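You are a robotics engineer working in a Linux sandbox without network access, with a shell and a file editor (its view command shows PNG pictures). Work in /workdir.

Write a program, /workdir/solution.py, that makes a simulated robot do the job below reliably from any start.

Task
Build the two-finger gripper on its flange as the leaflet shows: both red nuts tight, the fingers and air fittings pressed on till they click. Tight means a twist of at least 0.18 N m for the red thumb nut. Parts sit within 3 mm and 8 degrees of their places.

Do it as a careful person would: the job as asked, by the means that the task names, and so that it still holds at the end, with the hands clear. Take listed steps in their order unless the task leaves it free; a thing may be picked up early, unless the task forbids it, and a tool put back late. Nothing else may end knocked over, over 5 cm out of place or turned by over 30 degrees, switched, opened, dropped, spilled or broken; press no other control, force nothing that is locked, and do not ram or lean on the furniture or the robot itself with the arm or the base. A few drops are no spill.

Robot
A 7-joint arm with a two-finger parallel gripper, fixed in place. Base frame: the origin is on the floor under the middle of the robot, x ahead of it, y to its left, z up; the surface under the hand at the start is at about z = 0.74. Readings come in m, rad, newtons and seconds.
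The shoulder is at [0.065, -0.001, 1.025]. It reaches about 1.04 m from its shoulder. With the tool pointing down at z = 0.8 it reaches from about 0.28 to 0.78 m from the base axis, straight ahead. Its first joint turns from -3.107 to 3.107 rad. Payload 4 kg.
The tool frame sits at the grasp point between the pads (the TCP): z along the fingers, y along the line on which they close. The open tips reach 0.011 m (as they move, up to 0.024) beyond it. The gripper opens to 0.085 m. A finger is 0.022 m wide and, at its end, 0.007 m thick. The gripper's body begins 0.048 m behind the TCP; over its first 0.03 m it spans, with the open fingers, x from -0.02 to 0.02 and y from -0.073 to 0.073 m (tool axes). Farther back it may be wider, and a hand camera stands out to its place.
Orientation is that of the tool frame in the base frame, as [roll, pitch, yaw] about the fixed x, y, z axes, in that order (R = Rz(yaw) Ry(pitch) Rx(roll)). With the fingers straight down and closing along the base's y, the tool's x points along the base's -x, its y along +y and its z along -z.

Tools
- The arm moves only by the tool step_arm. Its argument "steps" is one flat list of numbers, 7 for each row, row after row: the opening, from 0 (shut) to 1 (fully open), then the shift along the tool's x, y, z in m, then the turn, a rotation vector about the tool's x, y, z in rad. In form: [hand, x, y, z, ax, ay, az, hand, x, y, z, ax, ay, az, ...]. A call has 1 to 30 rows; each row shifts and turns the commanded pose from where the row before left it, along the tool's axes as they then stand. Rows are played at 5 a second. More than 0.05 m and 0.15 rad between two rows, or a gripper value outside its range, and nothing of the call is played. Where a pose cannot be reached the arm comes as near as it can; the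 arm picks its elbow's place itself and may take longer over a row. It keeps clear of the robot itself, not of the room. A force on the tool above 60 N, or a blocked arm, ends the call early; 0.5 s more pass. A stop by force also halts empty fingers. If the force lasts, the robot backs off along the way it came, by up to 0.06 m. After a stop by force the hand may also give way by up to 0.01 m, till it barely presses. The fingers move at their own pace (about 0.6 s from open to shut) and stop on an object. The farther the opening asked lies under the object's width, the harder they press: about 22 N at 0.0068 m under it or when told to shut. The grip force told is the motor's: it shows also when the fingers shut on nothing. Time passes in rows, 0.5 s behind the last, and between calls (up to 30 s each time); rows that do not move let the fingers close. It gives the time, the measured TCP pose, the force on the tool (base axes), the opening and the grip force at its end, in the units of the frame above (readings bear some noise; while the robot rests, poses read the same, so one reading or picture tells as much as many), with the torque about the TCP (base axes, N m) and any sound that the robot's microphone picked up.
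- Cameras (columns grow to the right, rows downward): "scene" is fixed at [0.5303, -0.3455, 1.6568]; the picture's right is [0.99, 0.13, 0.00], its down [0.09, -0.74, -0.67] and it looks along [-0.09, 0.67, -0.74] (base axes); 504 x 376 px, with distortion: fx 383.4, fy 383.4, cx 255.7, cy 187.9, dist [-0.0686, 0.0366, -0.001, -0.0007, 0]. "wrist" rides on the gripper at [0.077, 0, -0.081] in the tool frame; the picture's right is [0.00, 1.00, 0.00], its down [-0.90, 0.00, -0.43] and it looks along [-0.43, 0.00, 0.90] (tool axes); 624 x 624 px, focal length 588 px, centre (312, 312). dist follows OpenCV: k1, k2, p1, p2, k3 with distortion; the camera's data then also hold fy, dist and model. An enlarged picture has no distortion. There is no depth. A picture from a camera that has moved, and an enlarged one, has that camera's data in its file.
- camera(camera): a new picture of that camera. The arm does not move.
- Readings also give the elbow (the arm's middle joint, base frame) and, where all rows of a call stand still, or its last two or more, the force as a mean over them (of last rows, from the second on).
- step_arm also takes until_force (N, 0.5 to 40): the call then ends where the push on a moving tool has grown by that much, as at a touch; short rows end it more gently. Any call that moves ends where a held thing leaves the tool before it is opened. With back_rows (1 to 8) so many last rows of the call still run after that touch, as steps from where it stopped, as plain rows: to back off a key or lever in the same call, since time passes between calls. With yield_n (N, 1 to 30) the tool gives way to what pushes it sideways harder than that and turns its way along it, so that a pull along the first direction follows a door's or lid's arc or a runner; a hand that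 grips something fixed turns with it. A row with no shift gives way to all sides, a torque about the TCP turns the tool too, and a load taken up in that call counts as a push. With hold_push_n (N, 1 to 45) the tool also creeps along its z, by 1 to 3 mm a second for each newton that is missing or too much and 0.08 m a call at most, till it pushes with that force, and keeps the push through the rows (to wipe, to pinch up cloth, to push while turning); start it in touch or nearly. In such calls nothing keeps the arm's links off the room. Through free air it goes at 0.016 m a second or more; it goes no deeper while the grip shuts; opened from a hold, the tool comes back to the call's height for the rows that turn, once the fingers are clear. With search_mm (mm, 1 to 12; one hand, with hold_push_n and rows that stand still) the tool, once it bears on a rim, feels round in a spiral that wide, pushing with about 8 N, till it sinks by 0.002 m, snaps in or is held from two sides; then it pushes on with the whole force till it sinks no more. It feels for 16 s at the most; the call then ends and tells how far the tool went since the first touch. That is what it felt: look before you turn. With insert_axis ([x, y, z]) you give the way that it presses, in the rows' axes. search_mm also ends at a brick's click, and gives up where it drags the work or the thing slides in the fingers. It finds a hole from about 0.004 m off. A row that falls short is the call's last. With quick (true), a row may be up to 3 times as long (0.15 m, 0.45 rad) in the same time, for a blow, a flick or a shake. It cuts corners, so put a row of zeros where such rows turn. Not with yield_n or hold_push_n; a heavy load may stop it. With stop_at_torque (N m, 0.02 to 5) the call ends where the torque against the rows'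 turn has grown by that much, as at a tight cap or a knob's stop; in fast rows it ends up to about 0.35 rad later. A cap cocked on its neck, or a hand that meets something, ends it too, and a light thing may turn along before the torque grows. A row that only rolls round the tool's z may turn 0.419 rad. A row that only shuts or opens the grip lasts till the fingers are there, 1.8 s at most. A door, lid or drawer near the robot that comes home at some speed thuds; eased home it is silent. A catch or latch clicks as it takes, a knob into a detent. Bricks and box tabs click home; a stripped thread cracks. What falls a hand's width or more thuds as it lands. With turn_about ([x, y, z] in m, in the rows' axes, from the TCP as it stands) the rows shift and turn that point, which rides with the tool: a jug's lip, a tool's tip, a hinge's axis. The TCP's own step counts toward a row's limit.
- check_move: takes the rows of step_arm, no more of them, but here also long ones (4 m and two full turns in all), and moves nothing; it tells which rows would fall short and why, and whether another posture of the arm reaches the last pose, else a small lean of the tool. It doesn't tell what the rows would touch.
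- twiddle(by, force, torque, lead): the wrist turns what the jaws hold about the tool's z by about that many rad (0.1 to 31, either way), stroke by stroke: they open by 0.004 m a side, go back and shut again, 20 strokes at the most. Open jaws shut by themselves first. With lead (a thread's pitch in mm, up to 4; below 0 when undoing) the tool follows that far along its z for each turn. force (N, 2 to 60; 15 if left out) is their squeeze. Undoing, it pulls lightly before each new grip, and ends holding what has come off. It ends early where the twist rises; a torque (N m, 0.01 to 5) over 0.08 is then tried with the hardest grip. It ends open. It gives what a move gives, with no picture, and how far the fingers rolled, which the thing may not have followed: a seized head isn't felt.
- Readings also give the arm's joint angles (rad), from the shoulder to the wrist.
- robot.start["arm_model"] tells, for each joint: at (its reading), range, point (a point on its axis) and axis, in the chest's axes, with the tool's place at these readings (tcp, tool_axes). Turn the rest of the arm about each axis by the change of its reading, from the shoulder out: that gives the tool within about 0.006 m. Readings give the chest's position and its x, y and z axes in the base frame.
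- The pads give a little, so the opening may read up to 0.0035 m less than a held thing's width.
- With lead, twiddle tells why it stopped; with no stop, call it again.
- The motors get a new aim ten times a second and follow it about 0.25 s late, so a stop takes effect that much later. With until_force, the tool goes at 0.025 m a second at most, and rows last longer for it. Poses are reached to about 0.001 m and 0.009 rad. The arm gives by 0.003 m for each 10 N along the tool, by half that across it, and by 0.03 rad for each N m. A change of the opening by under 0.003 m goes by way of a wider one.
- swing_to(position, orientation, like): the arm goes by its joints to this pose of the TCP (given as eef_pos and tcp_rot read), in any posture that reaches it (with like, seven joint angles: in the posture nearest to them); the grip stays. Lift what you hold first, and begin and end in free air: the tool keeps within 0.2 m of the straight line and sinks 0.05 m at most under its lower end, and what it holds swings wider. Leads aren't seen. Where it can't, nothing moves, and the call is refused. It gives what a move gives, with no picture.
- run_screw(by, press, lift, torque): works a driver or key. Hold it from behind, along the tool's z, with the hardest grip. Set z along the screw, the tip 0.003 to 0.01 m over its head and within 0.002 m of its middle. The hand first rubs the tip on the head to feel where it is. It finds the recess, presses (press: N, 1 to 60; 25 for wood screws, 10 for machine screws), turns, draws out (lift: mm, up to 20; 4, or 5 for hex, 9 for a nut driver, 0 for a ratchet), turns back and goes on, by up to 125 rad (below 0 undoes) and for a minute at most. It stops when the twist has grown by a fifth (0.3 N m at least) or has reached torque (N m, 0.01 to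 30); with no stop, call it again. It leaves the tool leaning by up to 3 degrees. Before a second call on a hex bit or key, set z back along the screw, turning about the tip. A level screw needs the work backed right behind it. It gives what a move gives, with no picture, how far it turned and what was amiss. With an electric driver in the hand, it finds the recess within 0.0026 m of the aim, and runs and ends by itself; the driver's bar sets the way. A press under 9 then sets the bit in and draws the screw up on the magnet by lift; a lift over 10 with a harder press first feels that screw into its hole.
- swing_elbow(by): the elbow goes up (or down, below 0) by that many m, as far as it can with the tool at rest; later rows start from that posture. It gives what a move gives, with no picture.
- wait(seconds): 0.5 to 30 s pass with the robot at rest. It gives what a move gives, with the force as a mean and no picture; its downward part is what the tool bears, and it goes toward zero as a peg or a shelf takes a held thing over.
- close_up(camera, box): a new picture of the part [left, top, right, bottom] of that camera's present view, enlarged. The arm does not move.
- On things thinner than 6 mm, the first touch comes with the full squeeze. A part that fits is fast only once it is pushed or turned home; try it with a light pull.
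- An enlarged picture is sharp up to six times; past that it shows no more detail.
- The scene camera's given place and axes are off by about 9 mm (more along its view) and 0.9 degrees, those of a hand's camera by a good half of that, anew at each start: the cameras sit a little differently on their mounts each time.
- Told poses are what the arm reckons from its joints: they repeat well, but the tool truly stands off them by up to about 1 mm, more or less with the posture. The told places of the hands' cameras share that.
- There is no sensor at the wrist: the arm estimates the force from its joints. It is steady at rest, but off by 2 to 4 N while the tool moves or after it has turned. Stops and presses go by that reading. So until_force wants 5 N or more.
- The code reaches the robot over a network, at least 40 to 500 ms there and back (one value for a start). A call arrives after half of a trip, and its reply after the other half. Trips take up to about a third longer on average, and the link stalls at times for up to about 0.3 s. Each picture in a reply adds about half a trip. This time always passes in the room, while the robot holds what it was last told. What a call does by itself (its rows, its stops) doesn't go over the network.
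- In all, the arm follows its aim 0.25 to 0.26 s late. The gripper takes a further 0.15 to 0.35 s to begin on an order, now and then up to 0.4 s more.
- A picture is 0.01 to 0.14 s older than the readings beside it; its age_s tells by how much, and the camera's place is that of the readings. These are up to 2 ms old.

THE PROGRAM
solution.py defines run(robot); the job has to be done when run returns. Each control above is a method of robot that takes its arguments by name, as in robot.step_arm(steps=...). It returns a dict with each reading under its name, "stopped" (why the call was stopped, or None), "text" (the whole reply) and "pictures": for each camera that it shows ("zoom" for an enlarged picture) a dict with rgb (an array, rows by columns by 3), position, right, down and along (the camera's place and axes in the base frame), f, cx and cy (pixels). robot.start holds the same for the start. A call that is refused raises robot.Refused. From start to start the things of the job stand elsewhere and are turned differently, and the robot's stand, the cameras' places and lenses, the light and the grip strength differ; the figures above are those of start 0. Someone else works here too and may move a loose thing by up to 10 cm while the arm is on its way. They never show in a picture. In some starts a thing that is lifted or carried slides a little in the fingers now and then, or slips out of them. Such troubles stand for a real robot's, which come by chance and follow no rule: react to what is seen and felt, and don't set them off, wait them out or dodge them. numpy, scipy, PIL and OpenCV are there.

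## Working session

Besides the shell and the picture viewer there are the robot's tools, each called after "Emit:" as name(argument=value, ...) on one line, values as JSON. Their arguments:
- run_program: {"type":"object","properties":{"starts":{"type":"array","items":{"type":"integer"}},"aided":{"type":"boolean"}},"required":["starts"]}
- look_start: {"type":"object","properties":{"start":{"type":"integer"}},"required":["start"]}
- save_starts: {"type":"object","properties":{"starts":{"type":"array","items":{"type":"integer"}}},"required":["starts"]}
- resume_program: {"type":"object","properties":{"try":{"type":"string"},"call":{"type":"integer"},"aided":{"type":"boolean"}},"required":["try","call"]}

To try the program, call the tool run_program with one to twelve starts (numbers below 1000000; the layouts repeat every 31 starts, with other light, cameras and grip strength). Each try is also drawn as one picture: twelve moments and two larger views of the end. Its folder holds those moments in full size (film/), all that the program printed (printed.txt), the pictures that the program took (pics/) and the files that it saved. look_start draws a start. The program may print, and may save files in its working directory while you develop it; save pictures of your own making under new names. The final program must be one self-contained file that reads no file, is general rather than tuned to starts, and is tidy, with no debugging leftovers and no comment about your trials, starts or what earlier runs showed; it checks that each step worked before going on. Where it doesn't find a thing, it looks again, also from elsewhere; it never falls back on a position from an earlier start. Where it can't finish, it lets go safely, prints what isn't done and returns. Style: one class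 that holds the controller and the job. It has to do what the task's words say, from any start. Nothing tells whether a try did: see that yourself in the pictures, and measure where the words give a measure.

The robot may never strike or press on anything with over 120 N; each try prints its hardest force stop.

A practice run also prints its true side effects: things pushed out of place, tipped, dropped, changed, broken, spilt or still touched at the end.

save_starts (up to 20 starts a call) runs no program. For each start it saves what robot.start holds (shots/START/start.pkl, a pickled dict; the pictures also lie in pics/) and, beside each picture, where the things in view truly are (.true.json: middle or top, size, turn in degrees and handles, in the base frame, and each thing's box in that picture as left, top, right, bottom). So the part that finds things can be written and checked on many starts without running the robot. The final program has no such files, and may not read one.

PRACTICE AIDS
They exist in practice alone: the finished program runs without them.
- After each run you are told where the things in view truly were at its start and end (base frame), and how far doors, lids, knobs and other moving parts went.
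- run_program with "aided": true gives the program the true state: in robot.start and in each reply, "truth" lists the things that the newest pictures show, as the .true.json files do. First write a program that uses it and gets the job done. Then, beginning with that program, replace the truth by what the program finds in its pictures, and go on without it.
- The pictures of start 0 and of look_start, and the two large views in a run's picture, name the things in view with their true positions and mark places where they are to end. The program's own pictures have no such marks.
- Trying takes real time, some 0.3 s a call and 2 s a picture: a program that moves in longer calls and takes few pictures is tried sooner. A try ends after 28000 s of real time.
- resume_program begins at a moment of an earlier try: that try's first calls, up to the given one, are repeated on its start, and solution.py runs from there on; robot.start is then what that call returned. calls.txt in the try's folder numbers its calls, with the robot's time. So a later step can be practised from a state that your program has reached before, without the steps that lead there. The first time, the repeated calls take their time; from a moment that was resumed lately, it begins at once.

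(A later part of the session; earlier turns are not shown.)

```bash
cd /workdir/dev; cat a_head.py b_solid.py c_models.py
```

```text
"""Builds the two-finger gripper on its flange, in the order of the leaflet.

Every thing is a small solid model whose edges are fitted to pictures of the
wrist camera. Lengths are in mm, angles in rad, poses are 4 x 4 matrices.
"""
from contextlib import suppress
from itertools import product, takewhile
from types import SimpleNamespace as Record

import cv2
import numpy as np
from scipy import ndimage
from scipy.spatial import ConvexHull
from scipy.spatial.transform import Rotation

DEG = np.pi / 180
UP = np.array([0.0, 0.0, 1.0])
TABLE = 740.0


# ------------------------------------------------------------------ poses

def pose(x=0.0, y=0.0, z=0.0, yaw=0.0):
    c, s = np.cos(yaw), np.sin(yaw)
    return np.array([[c, -s, 0, x], [s, c, 0, y], [0, 0, 1, z], [0, 0, 0, 1.0]])


def frame(axes, origin=(0, 0, 0)):
    out = np.eye(4)
    out[:3, :3], out[:3, 3] = axes, origin
    return out


def turn(vector):
    return frame(Rotation.from_rotvec(vector).as_matrix())


def turn_between(a, b):
    """The rotation vector that takes pose a to pose b, in the axes both are given in."""
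    return Rotation.from_matrix(b[:3, :3] @ a[:3, :3].T).as_rotvec()


def inverse(a):
    return frame(a[:3, :3].T, -a[:3, :3].T @ a[:3, 3])


def apply(a, points):
    return np.asarray(points, float) @ a[:3, :3].T + a[:3, 3]


def yaw_of(a):
    return np.arctan2(a[1, 0], a[0, 0])


def wrap(angle, period=2 * np.pi):
    return (angle + period / 2) % period - period / 2


def unit(v):
    return v / np.maximum(np.linalg.norm(v, axis=-1, keepdims=True), 1e-9)


def raised(place, by):
    return pose(z=by) @ place


def blend(a, b, share):
    return frame(turn(share * turn_between(a, b))[:3, :3] @ a[:3, :3], a[:3, 3] + share * (b[:3, 3] - a[:3, 3]))


def turned_about(place, point, vector):
    return pose(*point) @ turn(vector) @ pose(*-np.asarray(point)) @ place


def azimuth(point):
    return np.arctan2(point[1], point[0])


# ----------------------------------------------------------- solid models

def disc(diameter, x=0.0, y=0.0, sides=32):
    a = np.arange(sides) * 2 * np.pi / sides
    radius = diameter / 2 * (1 + 3.3 / sides ** 2 if sides > 6 else 1)
    return np.c_[x + radius * np.cos(a), y + radius * np.sin(a)]


def plate(x0, x1, y0, y1, radius=0.0):
    corners = [(x1 - radius, y1 - radius), (x0 + radius, y1 - radius),
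               (x0 + radius, y0 + radius), (x1 - radius, y0 + radius)]
    if not radius:
        return np.array(corners, float)
    arc = np.linspace(0, np.pi / 2, 6)
    return np.vstack([np.c_[x + radius * np.cos(arc + i * np.pi / 2), y + radius * np.sin(arc + i * np.pi / 2)]
                      for i, (x, y) in enumerate(corners)])


def inset(outline, by):
    side = unit(np.roll(outline, -1, 0) - outline)[:, ::-1] * [-1, 1]
    before = np.roll(side, 1, 0)
    return outline + by * (side + before) / (1 + (side * before).sum(1, keepdims=True))


def prism(outline, z0, z1, colour=None, foot=0.0, head=0.0, at=np.eye(4)):
    """Convex pieces over an outline, chamfered by foot and head. Without a colour it is a cavity."""
    levels = [(foot, z0)] * bool(foot) + [(0, z0 + foot), (0, z1 - head)] + [(head, z1)] * bool(head)
    rings = [apply(at, np.c_[inset(outline, by), np.full(len(outline), z)]) for by, z in levels]
    return [(low, high, colour) for low, high in zip(rings, rings[1:])]


def solid(pieces, spacing=0.7):
    """Prepares pieces (later ones override earlier ones) for ray casting, and samples their edges."""
    planes, first, edges = [], [], []
    for low, high, _ in pieces:
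        low_next, high_next = np.roll(low, -1, 0), np.roll(high, -1, 0)
        sides = unit(np.cross(low_next - low, high - low))
        axis = unit(np.cross(low[1] - low[0], low[2] - low[1]))
        first.append(sum(map(len, planes)))
        normals = np.vstack([sides, axis, -axis])
        planes.append(np.c_[normals, (normals * np.vstack([low, high[0], low[0]])).sum(1)])
        edges += [np.stack([low, low_next, sides, sides], 1), np.stack([high, high_next, sides, sides], 1),
                  np.stack([low, high, sides, np.roll(sides, 1, 0)], 1)]
        edges[-3][:, 3], edges[-2][:, 3] = -axis, axis
    edges = np.vstack(edges)
    corners = np.vstack([np.vstack(p[:2]) for p in pieces if p[2]])
    model = Record(planes=np.vstack(planes).astype("f4"), first=np.array(first),
                   colours=np.array([p[2] or "" for p in pieces] + [""]),
                   hull=corners[ConvexHull(corners).vertices], middle=(corners.min(0) + corners.max(0)) / 2)
    model.radius = np.linalg.norm(model.hull - model.middle, axis=1).max()
    length = np.linalg.norm(edges[:, 1] - edges[:, 0], axis=1)
    count = np.ceil(length / spacing).astype(int)
    which = np.repeat(np.arange(len(edges)), count)
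    share = np.concatenate([(np.arange(n) + 0.5) / n for n in count])
    start, end, face_a, face_b = edges[which].transpose(1, 0, 2)
    points, along = start + share[:, None] * (end - start), unit(end - start)
    smooth = (face_a * face_b).sum(1) > 0.9

    # An edge is real unless the material all round it is flat and of one colour.
    a = (np.arange(12) + 0.5) * np.pi / 6
    across = np.cross(along, face_a)
    circle = points[:, None] + 0.08 * (np.cos(a)[:, None] * face_a[:, None] + np.sin(a)[:, None] * across[:, None])
    around = np.vstack([colour_at(model, part) for part in np.array_split(circle, len(circle) // 500 + 1)])
    filled = (around != "").sum(1)
    changes = (around != np.roll(around, 1, 1)).sum(1)
    real = (filled > 0) & (filled < 12) & ((filled != 6) | (changes > 2) | smooth)
    keep = np.random.default_rng(0).permutation(np.flatnonzero(real & ~smooth))
    model.sharp = Record(points=points[keep], along=along[keep])
    keep = np.random.default_rng(0).permutation(np.flatnonzero(real & smooth))
    model.round = Record(points=points[keep], along=along[keep], face_a=face_a[keep], face_b=face_b[keep])
    (x0, y0, _), (x1, y1, _) = corners.min(0), corners.max(0)
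    rays = unit(np.mgrid[x0:x1:6 * spacing, y0:y1:6 * spacing, -2000:-1999].reshape(3, -1).T)
    tops = 2000 * UP + rays * np.minimum(cast(model, pose(), 2000 * UP, rays)[0], 1e4)[:, None]
    model.dots = np.vstack([model.sharp.points[::4], model.round.points[::12], tops[tops[:, 2] > -100]])
    return model


def last_piece(inside):
    """The index of the last true entry along the last axis, or -1."""
    return (inside * np.arange(1, inside.shape[-1] + 1, dtype="i1")).max(-1) - 1


def colour_at(model, points):
    height = points.astype("f4") @ model.planes[:, :3].T - model.planes[:, 3]
    return model.colours[last_piece(np.maximum.reduceat(height, model.first, axis=-1) < 0)]


def cast(model, place, eye, rays):
    """Distance and colour of the first material that unit rays from eye meet."""
    eye, rays = apply(inverse(place), eye), rays @ place[:3, :3]
    distance, colour = np.full(len(rays), np.inf), np.full(len(rays), "", model.colours.dtype)
    near = np.flatnonzero(np.linalg.norm(np.cross(rays, model.middle - eye), axis=1) < model.radius)
    if len(near):
        slope = rays[near].astype("f4") @ model.planes[:, :3].T + np.float32(1e-9)
        reach = (model.planes[:, 3] - model.planes[:, :3] @ eye.astype("f4")) / slope
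        enter = np.maximum.reduceat(np.where(slope < 0, reach, 0), model.first, axis=1)
        leave = np.minimum.reduceat(np.where(slope > 0, reach, 1e6), model.first, axis=1)
        material = model.colours != ""
        trial = np.where(material[:-1], enter, leave) + 0.01
        piece = last_piece((enter[:, None] < trial[..., None]) & (trial[..., None] < leave[:, None]))
        trial[~material[piece]] = np.inf
        rows, best = np.arange(len(near)), trial.argmin(1)
        distance[near] = trial[rows, best]
        colour[near] = np.where(np.isfinite(distance[near]), model.colours[piece[rows, best]], "")
    return distance, colour




# ------------------------------------------------------ the things and the hand

HALF_TURN = pose(yaw=np.pi)
DOWN = frame(np.diag([-1.0, 1.0, -1.0]))
SHOULDER = np.array([60.0, 0.0, 1025.0])


def twice(pieces):
    """The pieces and their copies half a turn round."""
    return pieces + [(apply(HALF_TURN, low), apply(HALF_TURN, high), colour) for low, high, colour in pieces]


def shapes():
    """The pieces of each thing. It stands on z = 0, but the flange has its top face there."""
    flange = prism(plate(-99.65, 99.65, -65.8, 45.6), -16, -1, "grey")
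    flange += twice(prism(disc(6, 68), -1, 18.3, "black") + prism(disc(6, 68), 18.3, 34, "steel", head=1))
    for x, y in (-90, -56), (90, -56), (-90, 36), (90, 36):
        flange += prism(disc(9, x, y), -1, 0.3, "black")
    block = prism(plate(-100, 100, -22, 22), 0, 13.3, "brass")
    for x, bore in zip(range(-80, 81, 40), (12.7, 8.6, 8.6, 10.7, 10.7)):
        block += prism(disc(bore, x), 3, 13.3)
    housing = (prism(plate(-80, 80, -29, 29, 6), 0, 17.6, "steel") + prism(plate(-48, 48, -56, -20, 5), 0, 17.6, "steel")
               + twice(prism(disc(10.45, 42), 5.6, 17.6) + prism(disc(6.65, 68), 0, 17.6)
                       + prism(plate(-34.5, 46.5, 9.85, 23.45), 5.9, 17.6))
               + prism(disc(8.55, 34, -43), 6, 17.6) + prism(disc(8.55, -34, -43), 6, 17.6)
               + prism(disc(12.7, 0, -43), 5.6, 17.6) + prism(disc(29.3), 5.9, 17.6)
               + prism(disc(7), 3, 16.9, "steel", head=1.3))
    tooth = np.array([(9, -1.38), (11.17, -1.56), (13.55, -0.53), (13.55, 0.53), (11.17, 1.56), (9, 1.38)])
    pinion = prism(disc(18.9), 0, 11.24, "brass")
    for k in range(12):
        pinion += prism(tooth, 0, 11.24, "brass", at=pose(yaw=k * 30 * DEG))
    tooth = np.array([(-0.71, -8.2), (0.71, -8.2), (2.5, -4.22), (-2.5, -4.22)])
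    rack = (prism(plate(-30, 30, -4.22, 4.22), 0, 11.2, "steel")
            + prism(plate(11, 29, -4, 4), 11.2, 20.5, "steel", head=0.8)
            + prism(plate(14, 26, -3, 3), 20.5, 29.5, "steel", head=1.2))
    for k in range(8):
        rack += prism(tooth, 0, 11.2, "steel", at=pose(0.29 + (k - 3.5) * 2 * np.pi))
    return {
        "flange": flange,
        "block": block,
        "housing": housing,
        "pinion": pinion + prism(disc(7.9), 0, 11.24),
        "rack": rack,
        "dowel": prism(disc(10), 0, 19.55, "black", foot=1.2, head=1.2),
        "cover": prism(plate(-80, 80, -29, 29, 6), 0, 7.5, "blue") + twice(
            prism(disc(10.67, 42), 0, 7.5) + prism(disc(6.75, 68), 0, 7.5) + prism(plate(6, 46, 14.1, 23.5), 0, 7.5)),
        "nut": prism(disc(14), 0, 5, "red") + prism(disc(25.45), 5, 14.8, "red") + prism(disc(6.7), 0, 14.8),
        "finger": prism(plate(-9.94, 9.94, -8.2, 26.8, 2), 0, 10, "black") + prism(plate(-6.4, 6.4, 15.4, 22.2), 0, 10)
        + prism(plate(-7.92, 7.92, -7.92, 7.92, 0.8), 10, 37.3, "black")
        + prism(plate(-5, 5, -5, 5), 37.3, 49, "black", head=1.2),
        "tip": prism(plate(-10, 10, -10, 10, 2), 0, 17.9, "orange") + prism(plate(-5.4, 5.4, -5.4, 5.4), 0, 12),
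        "fitting": prism(disc(7.9), 0, 7.9, "brass", foot=0.8) + prism(disc(16.06, sides=6), 7.9, 17, "brass")
        + prism(disc(12.5), 17, 25.2, "brass") + prism(disc(13.1), 25.2, 28.9, "blue") + prism(disc(4.4), 25.2, 28.9),
        "sensor": prism(disc(12), 0, 22, "steel", foot=1.5) + prism(disc(13), 22, 34, "green", head=1.5),
    }


def tip_reach(gap):
    """How far the fingertips stand out beyond the TCP at an opening."""
    return np.sqrt(57.5 ** 2 - (gap / 2 - 5.5) ** 2) - 33


def pads(gap):
    tip, upright = tip_reach(gap), turn([np.pi / 2, 0, 0])
    outline = np.vstack([plate(-11, 11, tip - 30, tip, 5)[:12], [(-11, tip - 37.5), (11, tip - 37.5)]])
    return twice(prism(outline, gap / 2, gap / 2 + 1.55, "black", at=upright)
                 + prism(outline, gap / 2 + 1.55, gap / 2 + 6.6, "grey", at=upright))


def links(gap):
    tip = tip_reach(gap)
    return twice(prism(plate(-7, 7, gap / 2 + 6.5, gap / 2 + 14), tip - 38, tip - 6, "black")
                 + prism(plate(-19.5, 19.5, gap / 2 + 1, gap / 2 + 35), tip - 80, tip - 40, "black"))


def hand_boxes(gap):
    """Boxes (low and high corner, in the tool's axes) round the fingers, the palm, the wrist and the camera."""
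    tip, side = tip_reach(gap), gap / 2
    finger = np.array([(-11, side, tip - 38, 11, side + 6.6, tip), (-7, side, tip - 10, 7, side + 10.3, tip - 5.7),
                       (-7, side, tip - 40, 7, side + 14, tip - 10), (-20, side, tip - 80, 20, side + 35, tip - 40)])
    return np.vstack([finger, finger[:, [0, 4, 2, 3, 1, 5]] * [1, -1, 1, 1, -1, 1], (-20, -70, -78, 20, 70, -48),
                      (-46, -65, -350, 46, 65, -78), (40, -32, -140, 105, 32, -62)])


def clearance(hand, boxes, points):
    """The least distance (up to 15) of the points from the boxes of the hand; below zero where they meet."""
    local, least = apply(inverse(hand), points), 15.0
    local = local[((local > boxes[:, :3].min(0) - 15) & (local < boxes[:, 3:].max(0) + 15)).all(1)]
    for box in boxes:
        outside = np.maximum(box[:3] - local, local - box[3:]).max(1)
        least = min(least, outside.min(initial=least))
    return least


def lowest(hand, gap):
    """The heights of the lowest point of the pads and of the rest of the hand."""
    tip, boxes = tip_reach(gap), hand_boxes(gap)[-3:].reshape(-1, 2, 3)
    corners = [(x, y, tip - 5) for x in (-6, 6) for y in (-gap / 2 - 3, gap / 2 + 3)]
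    return apply(hand, corners)[:, 2].min() - 5, hand[2, 3] + (boxes * hand[2, :3]).min(1).sum(1).min()


def attitude(hand):
    """The hand's lean from straight down (a rotation vector) and its roll from 'camera outward'."""
    lean = unit(np.cross(-UP, hand[:3, 2])) * np.arccos(np.clip(-hand[2, 2], -1, 1))
    return lean, wrap(yaw_of(turn(-lean) @ hand @ DOWN) + np.pi - azimuth(hand[:3, 3]) - 20 * DEG) + 20 * DEG


def hand_at(position, lean=(0, 0, 0), roll=0.0):
    return pose(*position) @ turn(lean) @ pose(yaw=roll - np.pi + azimuth(position)) @ DOWN


def leaning_out(position, angle):
    return hand_at(position, angle * np.cross(unit(np.r_[position[:2], 0]), UP))


def strain(hand):
    """Zero where the arm takes the pose with ease; it grows past the limits of its reach and its wrist."""
    wrist = apply(hand, (0, 0, -310))
    stretch, roll = np.linalg.norm(wrist - SHOULDER), attitude(hand)[1] / DEG
    bend = np.arccos(unit(wrist - SHOULDER) @ hand[:3, 2]) - np.arccos(
        np.clip((stretch ** 2 + 314 ** 2 - 421 ** 2) / (2 * stretch * 314), -1, 1))
    return max(0, stretch - 726, 290 - np.hypot(*wrist[:2]), roll - 175, -135 - roll, bend / DEG - 105)


def path_between(start, goal, stride):
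    """Poses on the straight line to the goal, a row apart, rolling the way that the wrist allows."""
    (lean0, roll0), (lean1, roll1) = attitude(start), attitude(goal)
    if np.linalg.norm(turn_between(start, goal)) < 0.5:
        roll1 = roll0 + wrap(roll1 - roll0)
    shift = goal[:3, 3] - start[:3, 3]
    count = max(1, int(np.ceil(np.linalg.norm(shift) / stride - 1e-6)), int(abs(roll1 - roll0) / 0.15))
    while True:
        path = [hand_at(start[:3, 3] + t * shift, lean0 + t * (lean1 - lean0), roll0 + t * (roll1 - roll0))
                for t in np.linspace(0, 1, count + 1)]
        if all(np.linalg.norm(turn_between(a, b)) < 0.14 for a, b in zip(path, path[1:])):
            return path[1:]
        count += 1
```

```bash
cd /workdir/dev; cat d_vision.py d2_find.py
```

```text
# ---------------------------------------------------------------- pictures

def told_camera(picture):
    axes = Rotation.from_matrix(np.c_[picture["right"], picture["down"], picture["along"]]).as_matrix()
    return frame(axes, np.array(picture["position"]) * 1000)


def view_of(picture, camera):
    return Record(rgb=np.asarray(picture["rgb"], "f4"), f=picture["f"], camera=camera, cache={}, fingers=[],
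                  centre=np.array([picture["cx"], picture["cy"]]) - 0.5)


def project(view, points):
    local = apply(inverse(view.camera), points)
    return view.f * local[..., :2] / np.maximum(local[..., 2:], 1.0) + view.centre


def rays_of(view, pixels):
    flat = (np.asarray(pixels, float) - view.centre) / view.f
    return unit(np.concatenate([flat, np.ones_like(flat[..., :1])], -1) @ view.camera[:3, :3].T)


def on_plane(view, pixels, z):
    rays, eye = rays_of(view, pixels), view.camera[:3, 3]
    return eye + rays * (z - eye[2]) / np.minimum(rays[..., 2:], -0.05)


def within(view, pixels, margin=0):
    return ((pixels >= margin) & (pixels <= np.array(view.rgb.shape[1::-1]) - 1 - margin)).all(-1)


def blurred(view, sigma):
    if sigma not in view.cache:
        view.cache[sigma] = cv2.GaussianBlur(view.rgb, (0, 0), sigma)
    return view.cache[sigma]


def sample(image, pixels):
    pixels = pixels.astype("f4")
    return cv2.remap(image, pixels[..., 0], pixels[..., 1], cv2.INTER_LINEAR, borderMode=cv2.BORDER_REPLICATE)


def seen_edges(model, place, view, others=(), most=500, tolerance=0.25):
    """Edge points and directions of a model (in its own axes) that the view shows."""
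    eye = view.camera[:3, 3]
    sight = model.round.points - apply(inverse(place), eye)
    rim = (sight * model.round.face_a).sum(1) * (sight * model.round.face_b).sum(1) < 0
    points = np.vstack([model.sharp.points, model.round.points[rim]])
    along = np.vstack([model.sharp.along, model.round.along[rim]])
    world = apply(place, points)
    rays = unit(world - eye)
    slanted = np.linalg.norm(np.cross(along @ place[:3, :3].T, rays), axis=1) > 0.25
    keep = np.flatnonzero(within(view, project(view, world), 3) & slanted)
    keep = keep[np.unique(np.linspace(0, len(keep) - 1, min(len(keep), 2 * most)).astype(int))]
    for body, at in [(model, place), *view.fingers, *others]:
        free = cast(body, at, eye, rays[keep])[0] > np.linalg.norm(world[keep] - eye, axis=1) - tolerance
        keep = keep[free]
    return points[keep], along[keep]


def edge_normals(view, world, along):
    pixels = project(view, world)
    return pixels, unit(project(view, world + 0.1 * along) - pixels)[:, ::-1] * [1, -1]


def edge_peaks(view, pixels, normals, step, reach=9):
    """Offsets (px) and strengths (0 to 1) of the sharp steps of colour across each edge point."""
    offsets = np.arange(-reach - 2, reach + 3) * step
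    line = pixels[:, None] + offsets[:, None] * normals[:, None]
    image, tangent = blurred(view, 0.7 * step), normals[:, None, ::-1] * [1, -1]
    profile = sum(sample(image, line + k * step * tangent) for k in (-1.5, 0, 1.5)) / 3
    change = np.linalg.norm(profile[:, 2:] - profile[:, :-2], axis=2)
    left, top, right = change[:, :-2], change[:, 1:-1], change[:, 2:]
    peak = (top > left) & (top >= right) & within(view, line[:, 2:-2], 1)
    bend = np.maximum(2 * top - left - right, 1e-6)
    sharp = np.maximum(np.minimum(top, 3 * bend) - 3.5 / np.sqrt(step), 0)
    strength = peak * sharp / (sharp + 3 + 0.08 * profile[:, 2:-2].mean(2))
    return offsets[2:-2] + np.where(peak, 0.5 * step * (right - left) / bend, 0), strength


def nearest_peak(offsets, strength, predicted, width):
    miss = offsets - predicted[:, None]
    weight = strength * np.exp(-0.5 * (miss / width) ** 2)
    rows, best = np.arange(len(miss)), weight.argmax(1)
    return miss[rows, best], weight[rows, best]


def fit(model, place, views, others=(), slack=2.0, spread=(5, 5, 1, 0.2 * DEG, 0.2 * DEG, 10 * DEG),
        axes=np.eye(3), prior=None, most=500):
    """Fits the model's edges to the views, from a pose that is up to slack mm off.

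    spread holds the deviations (three shifts, three turns, in axes) from the prior pose to expect.
    The result has the pose, the share of the edges that were found (score), their count and the
    uncertainty that is left.
    """
    prior = place if prior is None else prior
    stiffness = 1 / np.square(spread)
    scales = [v.f / np.linalg.norm(apply(place, model.middle) - v.camera[:3, 3]) for v in views]
    stages = int(np.clip(np.ceil(np.log2(slack * max(scales) / 4)), 0, 4))
    result = Record(place=place, score=0.0, count=0, doubt=np.array(spread, float))
    for stage in [*range(stages, -1, -1), 0]:
        data = []
        for view, scale in zip(views, scales):
            step = 2.0 ** max(0, round(stage + np.log2(scale / max(scales))))
            points, along = seen_edges(model, place, view, others, most)
            if len(points):
                pixels, normals = edge_normals(view, apply(place, points), along @ place[:3, :3].T)
                data.append((view, step, points, pixels, normals, *edge_peaks(view, pixels, normals, step)))
        if not data:
            return result
        for width in (1.5, 1.0, 0.8) if result.count and not stage else (4, 3, 2.2, 1.6, 1.2, 1.0):
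            middle = apply(place, model.middle)
            normal = np.diag(stiffness)
            pull = -stiffness * np.r_[(middle - apply(prior, model.middle)) @ axes, turn_between(prior, place) @ axes]
            found = []
            for view, step, points, pixels, normals, offsets, strength in data:
                world = apply(place, points)
                now = project(view, world)
                predicted = ((now - pixels) * normals).sum(1)
                miss, weight = nearest_peak(offsets, strength, predicted, width * step)
                found.append(np.minimum(1, 3 * nearest_peak(offsets, strength, predicted, 1.2 * step)[1]))
                depth = (world - view.camera[:3, 3]) @ view.camera[:3, 2]
                shift = np.c_[view.f * normals, -((now - view.centre) * normals).sum(1)] / depth[:, None]
                shift = shift @ view.camera[:3, :3].T
                rows = np.c_[shift @ axes, np.cross(world - middle, shift) @ axes]
                weight = weight * min(1, 40 / len(points)) / (0.6 * width * step) ** 2
                normal = normal + rows.T @ (weight[:, None] * rows)
                pull = pull + rows.T @ (weight * miss)
            change = np.linalg.solve(normal, pull)
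            place = pose(*axes @ change[:3]) @ turned_about(place, middle, axes @ change[3:])
        found = np.concatenate(found)
        result = Record(place=place, score=found.mean(), count=len(found), doubt=np.sqrt(np.diag(np.linalg.inv(normal))))
    return result


def edge_maps(view, step):
    """For eight directions, how much of a sharp edge there is near each pixel of a view shrunk by step."""
    if ("maps", step) not in view.cache:
        small = cv2.resize(view.rgb, None, fx=1 / step, fy=1 / step, interpolation=cv2.INTER_AREA)
        fine, wide = cv2.GaussianBlur(small, (0, 0), 0.8), cv2.GaussianBlur(small, (0, 0), 2.5)
        detail = fine - 0.8 * wide
        dx, dy = cv2.Sobel(detail, -1, 1, 0) / 4, cv2.Sobel(detail, -1, 0, 1) / 4
        xx, xy, yy = (dx * dx).sum(2), (dx * dy).sum(2), (dy * dy).sum(2)
        angle = np.arctan2(2 * xy, xx - yy) / 2
        sharp = np.sqrt(xx + yy)
        crest = sharp > 0.6 * cv2.dilate(sharp, np.ones((5, 5)))
        sharp = np.maximum(sharp - 3 / np.sqrt(step), 0)
        strength = crest * sharp / (sharp + 2 + 0.04 * fine.mean(2))
        maps = [strength * np.cos(angle - k * np.pi / 8) ** 8 for k in range(8)]
        view.cache["maps", step] = np.array([0.3 * m + 0.7 * cv2.dilate(m, np.ones((3, 3))) for m in maps], "f4")
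    return view.cache["maps", step]


def search(model, places, view, reach, grain=1.0, others=(), level=True, keep=3):
    """Tries each pose shifted by up to reach mm, in steps of about grain mm: the best few poses.

    A level shift keeps the height; otherwise it is across the line of sight.
    """
    eye = view.camera[:3, 3]
    scale = view.f / np.linalg.norm(apply(places[0], model.middle) - eye)
    step = int(np.clip(round(grain * scale), 1, 12))
    span = int(np.ceil(reach * scale / step))
    maps = np.pad(edge_maps(view, step), ((0, 0), (span, span), (span, span)))
    windows = np.lib.stride_tricks.sliding_window_view(maps, (2 * span + 1, 2 * span + 1), (1, 2))
    found = []
    for place in places:
        points, along = seen_edges(model, place, view, others, most=120)
        if len(points) < 12:
            continue
        pixels, normals = edge_normals(view, apply(place, points), along @ place[:3, :3].T)
        u, v = np.minimum((pixels + 0.5) // step, np.array(windows.shape[2:0:-1]) - 1).astype(int).T
        direction = np.round(np.arctan2(normals[:, 1], normals[:, 0]) * 8 / np.pi).astype(int) % 8
        score = windows[direction, v, u].sum(0) / (len(points) + 8)
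        shift = (np.array(np.unravel_index(score.argmax(), score.shape))[::-1] - span) * step
        middle = apply(place, model.middle)
        pixel = project(view, middle) + shift
        moved = on_plane(view, pixel, middle[2]) if level else eye + rays_of(view, pixel) * np.linalg.norm(middle - eye)
        found.append((score.max(), pose(*(moved - middle)) @ place))
    return [place for _, place in sorted(found, key=lambda f: -f[0])[:keep]]




# ---------------------------------------------------------- finding things

HUES = {"red": (-20, 11), "orange": (11, 29), "brass": (29, 62), "green": (85, 175), "blue": (195, 245)}
CELL = 2.0
CHART_CORNER = np.array([-540.0, -320.0])


def brush(size):
    return cv2.getStructuringElement(cv2.MORPH_ELLIPSE, (int(size) | 1, int(size) | 1))


def morph(mask, how, size):
    return cv2.morphologyEx(mask.astype("u1"), how, brush(size)) > 0


def shades(view):
    """Masks of each colour, with the table as white, of what has sharp edges (busy) and of the fingers."""
    if "shades" not in view.cache:
        image, soft = blurred(view, 1.2), blurred(view, 3.0)
        pixels = image[::4, ::4].reshape(-1, 3)
        white = np.median(pixels[pixels.min(1) > 0.7 * np.percentile(pixels.min(1), 90)], 0)
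        hue, saturation, value = cv2.split(cv2.cvtColor(image / white, cv2.COLOR_RGB2HSV))
        hue, vivid = (hue + 60) % 360 - 60, (saturation > 0.22) & (value > 0.3)
        masks = {name: vivid & (low <= hue) & (hue < high) for name, (low, high) in HUES.items()}
        masks.update(black=~vivid & (value < 0.38), steel=~vivid & (value > 0.33), grey=~vivid & (value < 0.7))
        masks["sharp"] = np.abs(image - soft).max(2) > 2.5 + 0.012 * soft.max(2)
        masks["busy"] = morph(morph(masks["sharp"], cv2.MORPH_DILATE, 3), cv2.MORPH_CLOSE, 27)
        coarse = np.stack(np.meshgrid(np.arange(0, hue.shape[1], 4), np.arange(0, hue.shape[0], 4)), -1)
        hit = np.zeros(coarse.shape[:2], bool)
        for body, at in view.fingers:
            hit |= cast(body, at, view.camera[:3, 3], rays_of(view, coarse).reshape(-1, 3))[1].reshape(hit.shape) != ""
        masks["fingers"] = cv2.resize(morph(hit, cv2.MORPH_DILATE, 7).astype("u1"), hue.shape[::-1]) > 0
        view.cache["shades"] = masks
    return view.cache["shades"]


def lookup(mask, pixels):
    column, row = np.moveaxis(np.clip(pixels + 0.5, 0, np.array(mask.shape[::-1]) - 1).astype(int), -1, 0)
    return mask[row, column]


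def shows(view, points):
    pixels = project(view, points)
    return within(view, pixels) & ~lookup(shades(view)["fingers"], pixels)


def spot_flange(view):
    """Where a dark oblong of the flange's size lies on light ground: how clearly, and its rough pose."""
    x, y = np.mgrid[-400:1000:4.0, -900:900:4.0]
    pixels = project(view, np.stack([x, y, np.full_like(x, TABLE + 16)], -1))
    grey, shown = sample(view.rgb, pixels).mean(2), within(view, pixels)
    light = np.where(shown, np.clip(4 * grey / np.percentile(grey[shown], 85) - 2, 0, 1), 0.5).astype("f4")
    u, v = np.mgrid[-35:36, -35:36] * 4.0
    found = []
    for yaw in np.arange(0, 180, 4) * DEG:
        outside = np.maximum(np.abs(u * np.cos(yaw) + v * np.sin(yaw)) - 100, np.abs(v * np.cos(yaw) - u * np.sin(yaw)) - 56)
        inner, ring = outside < -4, (outside > 10) & (outside < 30)
        contrast = cv2.filter2D(light, -1, ring / ring.sum() - inner / inner.sum())
        found.append((contrast.max(), x.flat[contrast.argmax()], y.flat[contrast.argmax()], yaw))
    contrast, x, y, yaw = max(found)
    faces_robot = np.sin(azimuth((x, y)) - yaw) > 0
    return contrast, pose(x, y, TABLE + 16, yaw if faces_robot else yaw - np.pi) @ pose(y=10)


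def chart(views, base):
    """A map of the table round the flange: for each cell, the share of the views with each shade there."""
    x, y = np.mgrid[CHART_CORNER[0]:640:CELL, CHART_CORNER[1]:380:CELL]
    cells = apply(base, np.stack([x, y, np.full_like(x, TABLE + 10 - base[2, 3])], -1))
    seen, sums = np.zeros(x.shape), {}
    for view in views:
        pixels, shown, masks = project(view, cells), shows(view, cells), dict(shades(view))
        masks["steel"] = morph(masks["steel"], cv2.MORPH_ERODE, 13) & masks["busy"]
        seen += shown
        for name, mask in masks.items():
            sums[name] = sums.get(name, 0) + (shown & lookup(mask, pixels))
    shares = {name: (total / np.maximum(seen, 1)).astype("f4") for name, total in sums.items()}
    light = morph((seen > 0) & (shares["grey"] < 0.5), cv2.MORPH_OPEN, 10 / CELL)
    labels = ndimage.label(light)[0]
    rim = cv2.convexHull(cv2.findNonZero((labels == np.bincount(labels[light], minlength=1).argmax()).astype("u1")))
    top = (cv2.fillConvexPoly(np.zeros(x.shape, "u1"), rim, 1) > 0) & (seen > 0)
    return Record(cells=cells, top=top, base=base, behind=y > 0, shares={name: shares[name] * top for name in shares})


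def footprints(table, things, margin):
    """The cells of the chart that lie within margin of the things."""
    mask = np.zeros(table.top.shape, "u1")
    for model, place in things:
        corners = (apply(inverse(table.base) @ place, model.hull)[:, :2] - CHART_CORNER) / CELL
        cv2.fillConvexPoly(mask, cv2.convexHull(np.round(corners[:, ::-1]).astype("i4")), 1)
    return morph(mask, cv2.MORPH_DILATE, 2 * margin / CELL)


def taken(table, known):
    """The cells where something other than bare table or a known thing shows."""
    return ((table.shares["busy"] > 0.4) | (table.shares["black"] > 0.5)) & ~footprints(table, known, 12)


def bulky(table, known):
    """The cells of unknown things that are bigger than any part."""
    return morph(morph(taken(table, known), cv2.MORPH_CLOSE, 14 / CELL), cv2.MORPH_OPEN, 50 / CELL)


def furniture(table, known):
    """Points on the bulky things behind the work: the leaflet, which leans back, and the valves."""
    big = morph(bulky(table, known) & table.behind, cv2.MORPH_OPEN, 40 / CELL)
    labels, count = ndimage.label(big | cv2.morphologyEx(big.astype("u1"), cv2.MORPH_CLOSE, np.ones((45, 1))) & table.top)
    points = [np.zeros((0, 3))]
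    for label in range(1, count + 1):
        rows, columns = np.nonzero(labels == label)
        if np.ptp(rows) * CELL > 300:
            x = np.unique(rows)[20:-20]
            foot = np.polyfit(x, [columns[rows == r].min() for r in x], 1)
            x, z = (a.ravel() for a in np.mgrid[rows.min():rows.max():4, 0:270:8.0])
            corner = np.c_[x, np.polyval(foot, x) + z * np.tan(30 * DEG) / CELL] * CELL + CHART_CORNER
            points.append(apply(table.base, np.c_[corner, z + TABLE - table.base[2, 3]]))
        else:
            points += [table.cells[rows[::8], columns[::8]] + z * UP for z in range(0, 120, 20)]
    return np.vstack(points)


def colour_match(model, place, view, others=()):
    """How well the view has the model's colours inside its outline, and has them not just outside."""
    corners, eye = project(view, apply(place, model.hull)), view.camera[:3, 3]
    low, high = corners.min(0), corners.max(0)
    pixels = np.stack(np.meshgrid(*np.linspace(low - (high - low) / 6, high + (high - low) / 6, 36).T), -1)
    rays = rays_of(view, pixels).reshape(-1, 3)
    distance, colour = (a.reshape(36, 36) for a in cast(model, place, eye, rays))
    usable = within(view, pixels) & ~lookup(shades(view)["fingers"], pixels)
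    for body, at in others:
        usable &= cast(body, at, eye, rays)[0].reshape(36, 36) >= np.minimum(distance, 1e6) - 1
    inside = ndimage.binary_erosion(colour != "") & usable
    outside = ~ndimage.binary_dilation(colour != "", iterations=2) & usable
    right, spilt = np.zeros((2, 36, 36), bool)
    for name in set(colour[inside]):
        there = lookup(shades(view)[name], pixels)
        right |= there & (colour == name)
        spilt |= there & (name != "steel")
    return (right & inside).sum() / max(inside.sum(), 1) * (1 - (spilt & outside).sum() / max(outside.sum(), 1))


def lying(model, down):
    """The pose in which a model touches z = 0 with one of its directions down and its middle over the origin."""
    turned = frame(Rotation.align_vectors([-UP], [down])[0].as_matrix())
    return pose(*-apply(turned, model.middle)[:2], -apply(turned, model.hull)[:, 2].min()) @ turned


def distinct(downs, period):
    """The directions, less those that are near an earlier one once the part's symmetry is allowed for."""
    kept = np.zeros((0, 3))
    for down in downs:
        if all((kept @ apply(pose(yaw=yaw * DEG), down) < 0.95).all() for yaw in range(0, 360, period)):
            kept = np.vstack([kept, down])
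    return kept


def resting_poses(model, period):
    """The ways in which a part can come to lie on level ground. The first is upright."""
    scatter = np.random.default_rng(0).uniform(-1, 1, (6000, 3)) * np.ptp(model.hull, axis=0) / 2
    colours = colour_at(model, model.middle + scatter)
    reversible = (colours == colour_at(model, model.middle + scatter * [1, -1, -1])).mean() > 0.97
    weight = model.middle + scatter[colours != ""].mean(0)
    faces = ConvexHull(model.hull).equations
    heights = -faces[:, :3] @ weight - faces[:, 3]
    feet = weight + heights[:, None] * faces[:, :3]
    steady = ((feet @ faces[:, :3].T + faces[:, 3]).max(1) < 0.02) & (heights < 2.5 * heights.min())
    steady &= faces[:, 2] < (0.9 if reversible else 2)
    return [lying(model, down) for down in distinct([-UP, *faces[steady, :3][np.argsort(heights[steady])]], period)]


def all_round(spot, rest, period, step):
    """A resting pose on the spot, at every turn that makes a difference."""
    return [pose(*spot, yaw * DEG) @ rest for yaw in range(0, period if abs(rest[2, 2]) > 0.99 else 360, step)]


def on_table(model, place):
    return raised(place, TABLE - apply(place, model.hull)[:, 2].min())


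def best_of(results):
    return max(results, key=lambda result: result.score)


def recognise(model, places, views, reach, others=(), propped=False):
    """The best fit, by edges and colours, of a thing that lies within reach of one of the poses.

    The height and tilt of a propped thing are not known; else they are those of the poses.
    """
    middle, corners = apply(places[0], model.middle), apply(places[0], model.hull)
    views = sorted((view for view in views if shows(view, middle)), key=lambda view: np.linalg.norm(
        project(view, middle) - view.centre) - 600 * shows(view, corners).mean())[:3]
    spread = (4, 4, 5, 12 * DEG, 12 * DEG, 8 * DEG) if propped else (4, 4, 1, 0.2 * DEG, 0.2 * DEG, 6 * DEG)
    found = [Record(place=places[0], score=0.0)]
    grain, keep = max(1, model.radius / 30), max(3, min(12, len(places) // 40))
    for place in search(model, places, views[0], reach, grain, others, keep=keep) if views else []:
        result = fit(model, place, views, others, max(2 + 2 * propped, model.radius / 12), spread, most=150)
        result.score *= np.mean([colour_match(model, result.place, view, others) for view in views])
        result.score *= max(shows(view, apply(result.place, model.hull)).mean() for view in views) ** 0.5
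        result.score *= min(1, result.count / 40)
        found.append(result)
    return best_of(found)


def likely_spots(table, colours, radius, known):
    """The points of the chart, best first, where a patch of the colours and about the radius lies."""
    share = sum(table.shares[name] for name in colours) * ~footprints(table, known, 5)
    size = radius / 3 / CELL
    heat = cv2.GaussianBlur(share, (0, 0), size) - 0.9 * cv2.GaussianBlur(share, (0, 0), 2.5 * size)
    peaks = (heat == ndimage.maximum_filter(heat, int(4 * size) | 1)) & (heat > 0.02)
    if radius < 50:
        peaks &= ~morph(bulky(table, known), cv2.MORPH_ERODE, 14 / CELL)
    return table.cells[peaks][np.argsort(-heat[peaks])]


def odd_spots(table, views, known, radius):
    """The points on or beside the known things, best first, where the views have edges that these do not explain."""
    grid = table.cells + np.arange(0, 41, 8)[:, None, None, None] * UP
    total, count = np.zeros((2, *grid.shape[:3]))
    for view in views:
        explained = np.zeros(view.rgb.shape[:2], bool)
        for model, place in known:
            edges = apply(place, seen_edges(model, place, view, most=1500)[0])
            explained[tuple(np.round(project(view, edges)).astype(int).T[::-1])] = True
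        odd = shades(view)["sharp"] & ~morph(explained, cv2.MORPH_DILATE, 9)
        scale = view.f / (view.camera[2, 3] - TABLE)
        density = cv2.GaussianBlur(odd.astype("f4"), (0, 0), scale * min(radius, 20) / 2)
        shown = shows(view, grid)
        total += shown * np.sqrt(lookup(density, project(view, grid)))
        count += shown
    heat = total / (count + 0.3) * (footprints(table, known, 20) & table.top)
    peaks = (heat == ndimage.maximum_filter(heat, (11, 15, 15))) & (heat > 0)
    return grid[peaks][np.argsort(-heat[peaks])]
```

```bash
cd /workdir/dev; cat z_dev.py z_drop1.py ld.py ed.py lg.sh jt.py ov.py t13.py; ls ../runs | tail -20; nproc; free -g
```

```text
import pickle, time
TRUE = {'parts block':('block',(0,0),0),'gripper housing':('housing',(0,-13.5),0),'brass pinion':('pinion',(0,0),0),'gripper cover':('cover',(0,0),0),'toothed rack':('rack',(0,-2),0),'dowel pin':('dowel',(0,0),0),'finger tip':('tip',(0,0),0),'jaw sensor':('sensor',(0,0),0),'snap-on finger':('finger',(0,9.5),0),'red thumb nut':('nut',(0,0),0),'air fitting':('fitting',(0,0),30)}
def true_part(t):
    n,c,a=TRUE[t['name']]
    return Record(name=n,place=pose(t['centre'][0]*1000,t['centre'][1]*1000,740,t['yaw']*DEG)@pose(-c[0],-c[1],0,a*DEG))
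import glob,os
def load(run):
    d=glob.glob(f'/workdir/runs/{run}*')[0];L=pickle.load(open(d+'/log.pkl','rb'))
    for i,(n,kw,rep) in enumerate(L):
        for c,p in rep.get('pictures',{}).items():
            if 'file' in p and 'rgb' not in p: p['rgb']=cv2.imread(p['file'] if p['file'][0]=='/' else d+'/'+p['file'])[...,::-1].copy();p['file']=os.path.join(d,p['file'])
    return L
class Tap:
    def __init__(s,robot,resume=None):
        s.r=robot;s.Refused=robot.Refused if robot else KeyError;s.n=0
        s.old=load(resume[0])[:resume[1]+1] if resume else []
        s.start=s.old[0][2] if resume else robot.start
        s.log=[('start',{},s.start)]
    def __getattr__(s,name):
        def call(**kw):
            if s.n+1<len(s.old):
                if name=='step_arm' and s.old[s.n+1][0]!=name: return [r for _,_,r in s.old[:s.n+1] if 'eef_pos' in r][-1]
                while name!='step_arm' and s.old[s.n+1][0]=='step_arm' and s.n+2<len(s.old): s.n+=1;s.log.append(s.old[s.n])
            s.n+=1
            if s.n<len(s.old):
                assert s.old[s.n][0]==name,(s.n,name,s.old[s.n][0])
                rep=s.old[s.n][2]
                if isinstance(rep.get('refused'),str): s.log.append(s.old[s.n]);raise s.Refused(rep['refused'])
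            else:
                try: rep=getattr(s.r,name)(**kw)
                except s.Refused as e:
                    s.log.append((name,kw,{'refused':str(e)}));raise
                for c,p in rep.get('pictures',{}).items():
                    p['file']=f'p{s.n:03d}.png';cv2.imwrite(p['file'],np.ascontiguousarray(np.asarray(p['rgb'])[...,::-1]))
            s.log.append((name,kw,{k:({c:{a:b for a,b in p.items() if a!='rgb'} for c,p in v.items()} if k=='pictures' else v) for k,v in rep.items()}))
            return rep
        return call
def draw(view,items,gamma=0.7):
    im=(255*(view.rgb/255)**gamma).astype('u1').copy()
    for i,(m,T) in enumerate(items):
        p,_=seen_edges(m,T,view,[],most=600)
        for u in project(view,apply(T,p)):
            if 0<=u[0]<im.shape[1]-1 and 0<=u[1]<im.shape[0]-1: cv2.circle(im,(int(u[0]*16),int(u[1]*16)),12,(255,0,255),-1,cv2.LINE_AA,4)
    return im

import traceback
def say(*a):
    with open('dev.txt','a') as f: print(*a,file=f)
class Dev(Builder):
    def note(s,label,result,model,views,prior,axes=np.eye(3)):
        d=(apply(result.place,model.middle)-apply(prior,model.middle))@axes
        say(f'#{s.robot.n} {label}: score {result.score:.2f} n {getattr(result,"count",0)} d',np.round(d,2),np.round(turn_between(prior,result.place)@axes/DEG,1))
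        if label!='base' and 'guess' not in label or result.score<0.6: cv2.imwrite(f'o{s.robot.n:03d}_{label.split("[")[0].replace(" ","_")}.jpg',draw(views[-1],[(model,result.place)])[...,::-1])
    def read(s,reply):
        super().read(reply)
        if reply.get('heard') or (reply.get('stopped') and 'as was asked' not in reply['stopped']):
            say(f'#{s.robot.n}   t {reply["t"]} heard {reply.get("heard")} stop {reply.get("stopped")} gap {s.width:.1f} at',np.round(s.hand[:3,3]),'F',reply['ft_force'])
    def planned(s,part,plan):
        if not plan: return say(f'#{s.robot.n} PLAN {part.name} none',np.round(part.place[:3,3]))
        h=part.place@inverse(plan.hold.place);e=(s.base@plan.seat if plan.seat is not None else plan.place)@inverse(plan.hold.place)
        say(f'#{s.robot.n} PLAN {part.name} t {s.reply["t"]} at',np.round(part.place[:3,3]),f'up {part.place[2,2]:.2f} cost {plan.hold.cost:.1f}/{plan.cost:.1f} gap {plan.hold.gap} pt {plan.hold.point} lean {np.arccos(min(1,-h[2,2]))/DEG:.0f}/{np.arccos(min(1,-e[2,2]))/DEG:.0f} roll {attitude(h)[1]/DEG:.0f}/{attitude(e)[1]/DEG:.0f}','PARK' if plan.seat is None else '')
    def inserted(s,step,target,aside,height):
        say(f'#{s.robot.n} INSERT {step.name} aside {aside} height {height:.2f} clicked {s.fast} shift',np.round(target[:2,3]-step.seat[:2,3],2),'off',np.round((inverse(s.base@target)@s.hand@s.held.place)[:2,3],2),'F',s.reply['ft_force'])
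        if not isinstance(aside,str) and height>PARTS[step.name].drop+2 and not (step.name=='nut' and height<7.7): print(f'miss {step.name} {height:.1f}',end='; ')
    def seen(s,name,r): s.scores=getattr(s,'scores',[])+[round(float(r.score),2)]
    def survey(s,round_=0):
        s.scores=[];t=time.process_time();super().survey(round_)
        say(f'#{s.robot.n} SURVEY',round_,f'cpu {time.process_time()-t:.0f}',' '.join(f'{p.name}({p.place[0,3]:.0f},{p.place[1,3]:.0f}'+(f' up{p.place[2,2]:.1f}' if p.place[2,2]<0.99 else '')+(f' PROPPED z{p.place[2,3]:.0f}' if p.propped else '')+f'){sc}' for p,sc in zip(s.loose,s.scores+[''])))
    def find_propped(s,step,views,round_):
        pickle.dump((s.robot.n,{k:v for k,v in vars(s).items() if k not in ('robot','models','rests','table','free')}),open(f'prop{s.robot.n}.pkl','wb'))
        super().find_propped(step,views,round_)
    def calibrate(s,view):
        ok=super().calibrate(view);say('CAL',ok,np.round(s.camera[:3,3],2));return ok
    def pick(s,part,hold):
        super().pick(part,hold);say(f'#{s.robot.n} picked gap {s.width:.1f} force {s.reply["finger_force"]}')
    def recover(s):
        say(f'#{s.robot.n} RECOVER');super().recover()
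    def do(s,number):
        st={k:v for k,v in vars(s).items() if k not in ('robot','models','rests','table')}
        pickle.dump((s.robot.n,st),open(f'state{len(s.built):02d}.pkl','wb'))
        if not os.path.exists('table.pkl'): pickle.dump(s.table,open('table.pkl','wb'))
        try: super().do(number)
        except RuntimeError:
            if not SKIP: raise
            say('GIVE UP',number);print('GIVE UP',number);raise
    def insert(s,step,seat):
        k=len(s.built);rng=s.__dict__.setdefault('rng',np.random.default_rng(int(s.base[0,3]*1000)));done=s.__dict__.setdefault('dropped',set())
        if k not in done and DROPS:
            done.add(k);mode=DROPS(k,rng)
            if mode=='table':
                s.move(raised(s.aim,50));s.move(s.aim@turn([rng.uniform(-15,15)*DEG,rng.uniform(10,50)*DEG*(1 if (s.aim@turn([0,.3,0]))[2,0]>(s.aim@turn([0,-.3,0]))[2,0] else -1),0]))
            if mode=='assembly':
                s.travel(s.hand_for(pose(rng.uniform(-40,40),rng.uniform(-40,30))@seat,max(step.entry+12,45-seat[2,3],(95-seat[2,3])*(k>9))))
            if mode:
                say(f'#{s.robot.n} FORCED DROP',step.name,mode,np.round(s.hand[:3,3]));s.held=None;s.grip(s.width+12);s.robot.wait(seconds=2);raise RuntimeError('forced drop '+mode)
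        return super().insert(step,seat)
RESUME=None;DROPS=None;SKIP=False
def run(robot):
    np.set_printoptions(suppress=True,linewidth=200,legacy='1.25')
    robot=Tap(robot)
    if RESUME: robot.start=pickle.load(open('/workdir/shots/0/start.pkl','rb'))
    b=Dev(robot)
    try:
        if RESUME:
            d=glob.glob(f'/workdir/runs/{RESUME[0]}*')[0]
            n,st=pickle.load(open(f'{d}/state{RESUME[1]:02d}.pkl','rb'));vars(b).update(st);b.table=pickle.load(open(f'{d}/table.pkl','rb'));robot.n=n
            for k in range(RESUME[1],RESUME[2]): b.do(k)
        else: b.run()
    except Exception: traceback.print_exc()
    finally:
        pickle.dump(robot.log,open('log.pkl','wb'));print('END t',b.reply['t'],'calls',robot.n,'built',len(b.built))
def DROPS(k,rng):
    if k==0: DROPS.ph=int(rng.integers(0,2))
    return 'table' if k in ((1,2,4,7,9,11,13,15) if DROPS.ph else (3,5,8,10,12,14,15)) else None
import numpy as np,json,glob,pickle,os,sys
for f in ('a_head','b_solid','c_models','d_vision','d2_find','e_job','z_dev'): exec(open(f'/workdir/dev/{f}.py').read())
np.set_printoptions(suppress=True,linewidth=200,precision=2)
def sheet(ims,cols=3,out='/tmp/m.png',size=None):
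    if size: ims=[cv2.resize(i,(size,size),interpolation=cv2.INTER_AREA) for i in ims]
    ims=list(ims)+[np.zeros_like(ims[0])]*(-len(ims)%cols)
    cv2.imwrite(out,np.vstack([np.hstack(ims[i:i+cols]) for i in range(0,len(ims),cols)])[...,::-1])
def load_old(run):
    d=glob.glob(f'/workdir/runs/{run}*')[0];L=pickle.load(open(d+'/log.pkl','rb'))
    fs=sorted(glob.glob(f'{d}/pics/*.png'),key=lambda f:int(os.path.basename(f).split('_')[0]))
    ps=[p for n,kw,rep in L[1:] for c,p in rep.get('pictures',{}).items()]
    for p,f in zip(ps[::-1],fs[::-1]): p['rgb']=cv2.imread(f)[...,::-1].copy()
    return L
def hand_of(l): return frame(Rotation.from_euler('xyz',l['tcp_rot']).as_matrix(),np.array(l['eef_pos'])*1000)
def last_reading(L,i):
    while 'eef_pos' not in L[i][2]: i-=1
    return L[i][2]
def aims(L):
    a=hand_of(L[0][2]);out=[a]
    for n,kw,rep in L[1:]:
        if n=='step_arm':
            for r in np.reshape(kw['steps'],(-1,7)): a=a@pose(*r[1:4]*1000)@turn(r[4:])
            if rep['stopped']: a=hand_of(rep)
        out.append(a)
    return out
class Replay:
    class Refused(Exception): pass
    def __init__(s,L,n=0): s.L=L;s.n=n;s.start=L[0][2]
    def __getattr__(s,name):
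        def call(**kw):
            s.n+=1
            assert s.L[s.n][0]==name,(s.n,s.L[s.n][0],name)
            return s.L[s.n][2]
        return call
def survey_of(run):
    L=load(run);dev=L[0][2]['dev'];V=[]
    for i,(n,kw,rep) in enumerate(L):
        if n=='camera': V.append(view_of(rep['pictures']['wrist'],hand_of(last_reading(L,i))@dev['camera']))
    s=int(run.split('start')[1])%31
    T=[true_part(t) for t in json.load(open(f'/workdir/shots/{s}/pics/000_scene.true.json'))['things']]
    return V,dev,T
def builder_at(run,k):
    L=load(run);d=glob.glob(f'/workdir/runs/{run}*')[0]
    class R:
        start=L[0][2];n=0
    b=Dev(R);n,st=pickle.load(open(f'{d}/state{k:02d}.pkl','rb'));vars(b).update(st)
    if os.path.exists(f'{d}/table.pkl'): b.table=pickle.load(open(f'{d}/table.pkl','rb'))
    return b,L
def view_at(b,L,i):
    r=last_reading(L,i);h=hand_of(r);w=r['finger_gap']*1000;pic=L[i][2]['pictures']
    v=view_of(pic.get('wrist') or pic['zoom'],h@b.camera);v.fingers=[(solid(pads(w)+links(w),spacing=30),h)];return v
def survey_views(b,L,end,count=10):
    I=[i for i in range(end+1) if L[i][0]=='camera'][-count:]
    return [view_at(b,L,i) for i in I]
def sub(path,a,b,n=1):
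    s=open(path).read();assert s.count(a)>=1,(path,a);open(path,'w').write(s.replace(a,b) if n==0 else s.replace(a,b,n))
def between(path,a,b,new):
    s=open(path).read();i=s.index(a);j=s.index(b,i) if b else len(s);open(path,'w').write(s[:i]+new+s[j:])
J='/workdir/dev/e_job.py';F='/workdir/dev/d2_find.py'
#!/bin/bash
# lg.sh run from to [name filter for surveys]
awk -v a=$2 -v b=$3 '{n=substr($1,2)+0; if(n>=a&&n<=b) print}' /workdir/runs/$1/dev.txt | grep -v " base: " | python -c "
import sys,re
k='$4'
for l in sys.stdin:
    l=re.sub(' +',' ',l.strip()).replace('[ ','[').replace(' ]',']').replace('. ',' ').replace('.]',']')
    if 'SURVEY' in l: l=' '.join(l.split()[:5])+' '+' '.join(re.findall(k+r'\([^)]*\)[0-9.]*',l))
    print(l[:170])"
exec(open('/workdir/dev/ld.py').read())
L=pickle.load(open(f'/workdir/runs/{sys.argv[1]}/log.pkl','rb'))
for i in range(int(sys.argv[2]),int(sys.argv[3])+1):
    n,kw,r=L[i]
    if 'joint angles' in r and n not in('camera','close_up'):
        h=hand_of(r);le,ro=attitude(h)
        print(i,n[:5],len(kw.get('steps',[]))//7,np.round(h[:3,3]).astype(int),f'lean {np.linalg.norm(le)/DEG:.0f} roll {ro/DEG:.0f}',np.round(np.degrees(r['joint angles'])).astype(int),f'g{r["finger_gap"]*1000:.0f}',r["joints allow a turn about the tool's z of"] if len(sys.argv)>4 else '',(r['stopped'] or '')[:50])
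    elif 'refused' in r: print(i,n,r['refused'][:200])
import sys,glob,cv2,numpy as np
fs=[f for a in sys.argv[2:] for f in sorted(glob.glob(f'/workdir/runs/{sys.argv[1]}/{a}*'))]
ims=[cv2.putText(cv2.resize(cv2.imread(f),(480,480),interpolation=cv2.INTER_AREA),f.split('/')[-1],(5,20),0,0.6,(0,255,255),2) for f in fs]
c=3 if len(ims)>4 else 2;ims+=[ims[0]*0]*(-len(ims)%c)
cv2.imwrite('/tmp/m.png',np.vstack([np.hstack(ims[i:i+c]) for i in range(0,len(ims),c)]))
exec(open('/workdir/dev/ld.py').read())
import time
b,L=builder_at('022_start0',0);V=survey_views(b,L,pickle.load(open('/workdir/runs/022_start0/state00.pkl','rb'))[0])
for p in b.loose: p.propped=False
b.table=chart(V,b.base);b.free=b.table.top&~taken(b.table,b.things());b.shunned=[]
print({n:[np.round(-r[2,:3],1).tolist() for r in R_] for n,R_ in b.rests.items()})
all_=b.loose;rng=np.random.default_rng(int(sys.argv[1]))
for k,step in enumerate(LEAFLET):
    if k and LEAFLET[k-1].name==step.name or len(sys.argv)>2 and step.name not in sys.argv[2:]: continue
    b.built=[Record(name=s.name,seat=s.seat,place=s.seat) for s in LEAFLET[:k]]
    src=[p for p in all_ if p.name==step.name][0]
    for i,rest in enumerate(b.rests[step.name]):
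        out=[];t=time.time()
        for trial in range(3 if i else 1):
            part=Record(name=step.name,place=pose(*apply(src.place,b.models[step.name].middle)[:2],TABLE,rng.uniform(0,6.28))@rest,propped=False);s=''
            for it in range(6):
                b.loose=[p for p in all_ if p.name in [q.name for q in LEAFLET[k:]]+['block'] and p is not src]+[part]
                plan=b.plan(part,step)
                if not plan: s+='RAKE';break
                h=part.place@inverse(plan.hold.place)
                if plan.seat is not None: s+='seat';break
                e=plan.place@inverse(plan.hold.place)
                s+=f'{np.arccos(min(1,-h[2,2]))/DEG:.0f}/{np.arccos(min(1,-e[2,2]))/DEG:.0f}>{plan.place[2,2]:.1f} ';part.place=plan.place
            out.append(s)
        print(step.name,np.round(-rest[2,:3],1),' | '.join(out),f'{time.time()-t:.0f}s',flush=True)
015_start4
015_start5
015_start6
016_start3
017_start1
018_start0
018_start1
018_start2
018_start3
019_start3
020_start3
021_start3
022_start0
022_start15
022_start4
022_start6
023_start1
023_start2
023_start5
023_start7
2
               total        used        free      shared  buff/cache   available
Mem:               3           0           3           0           0           3
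Swap:              0           0           0
```

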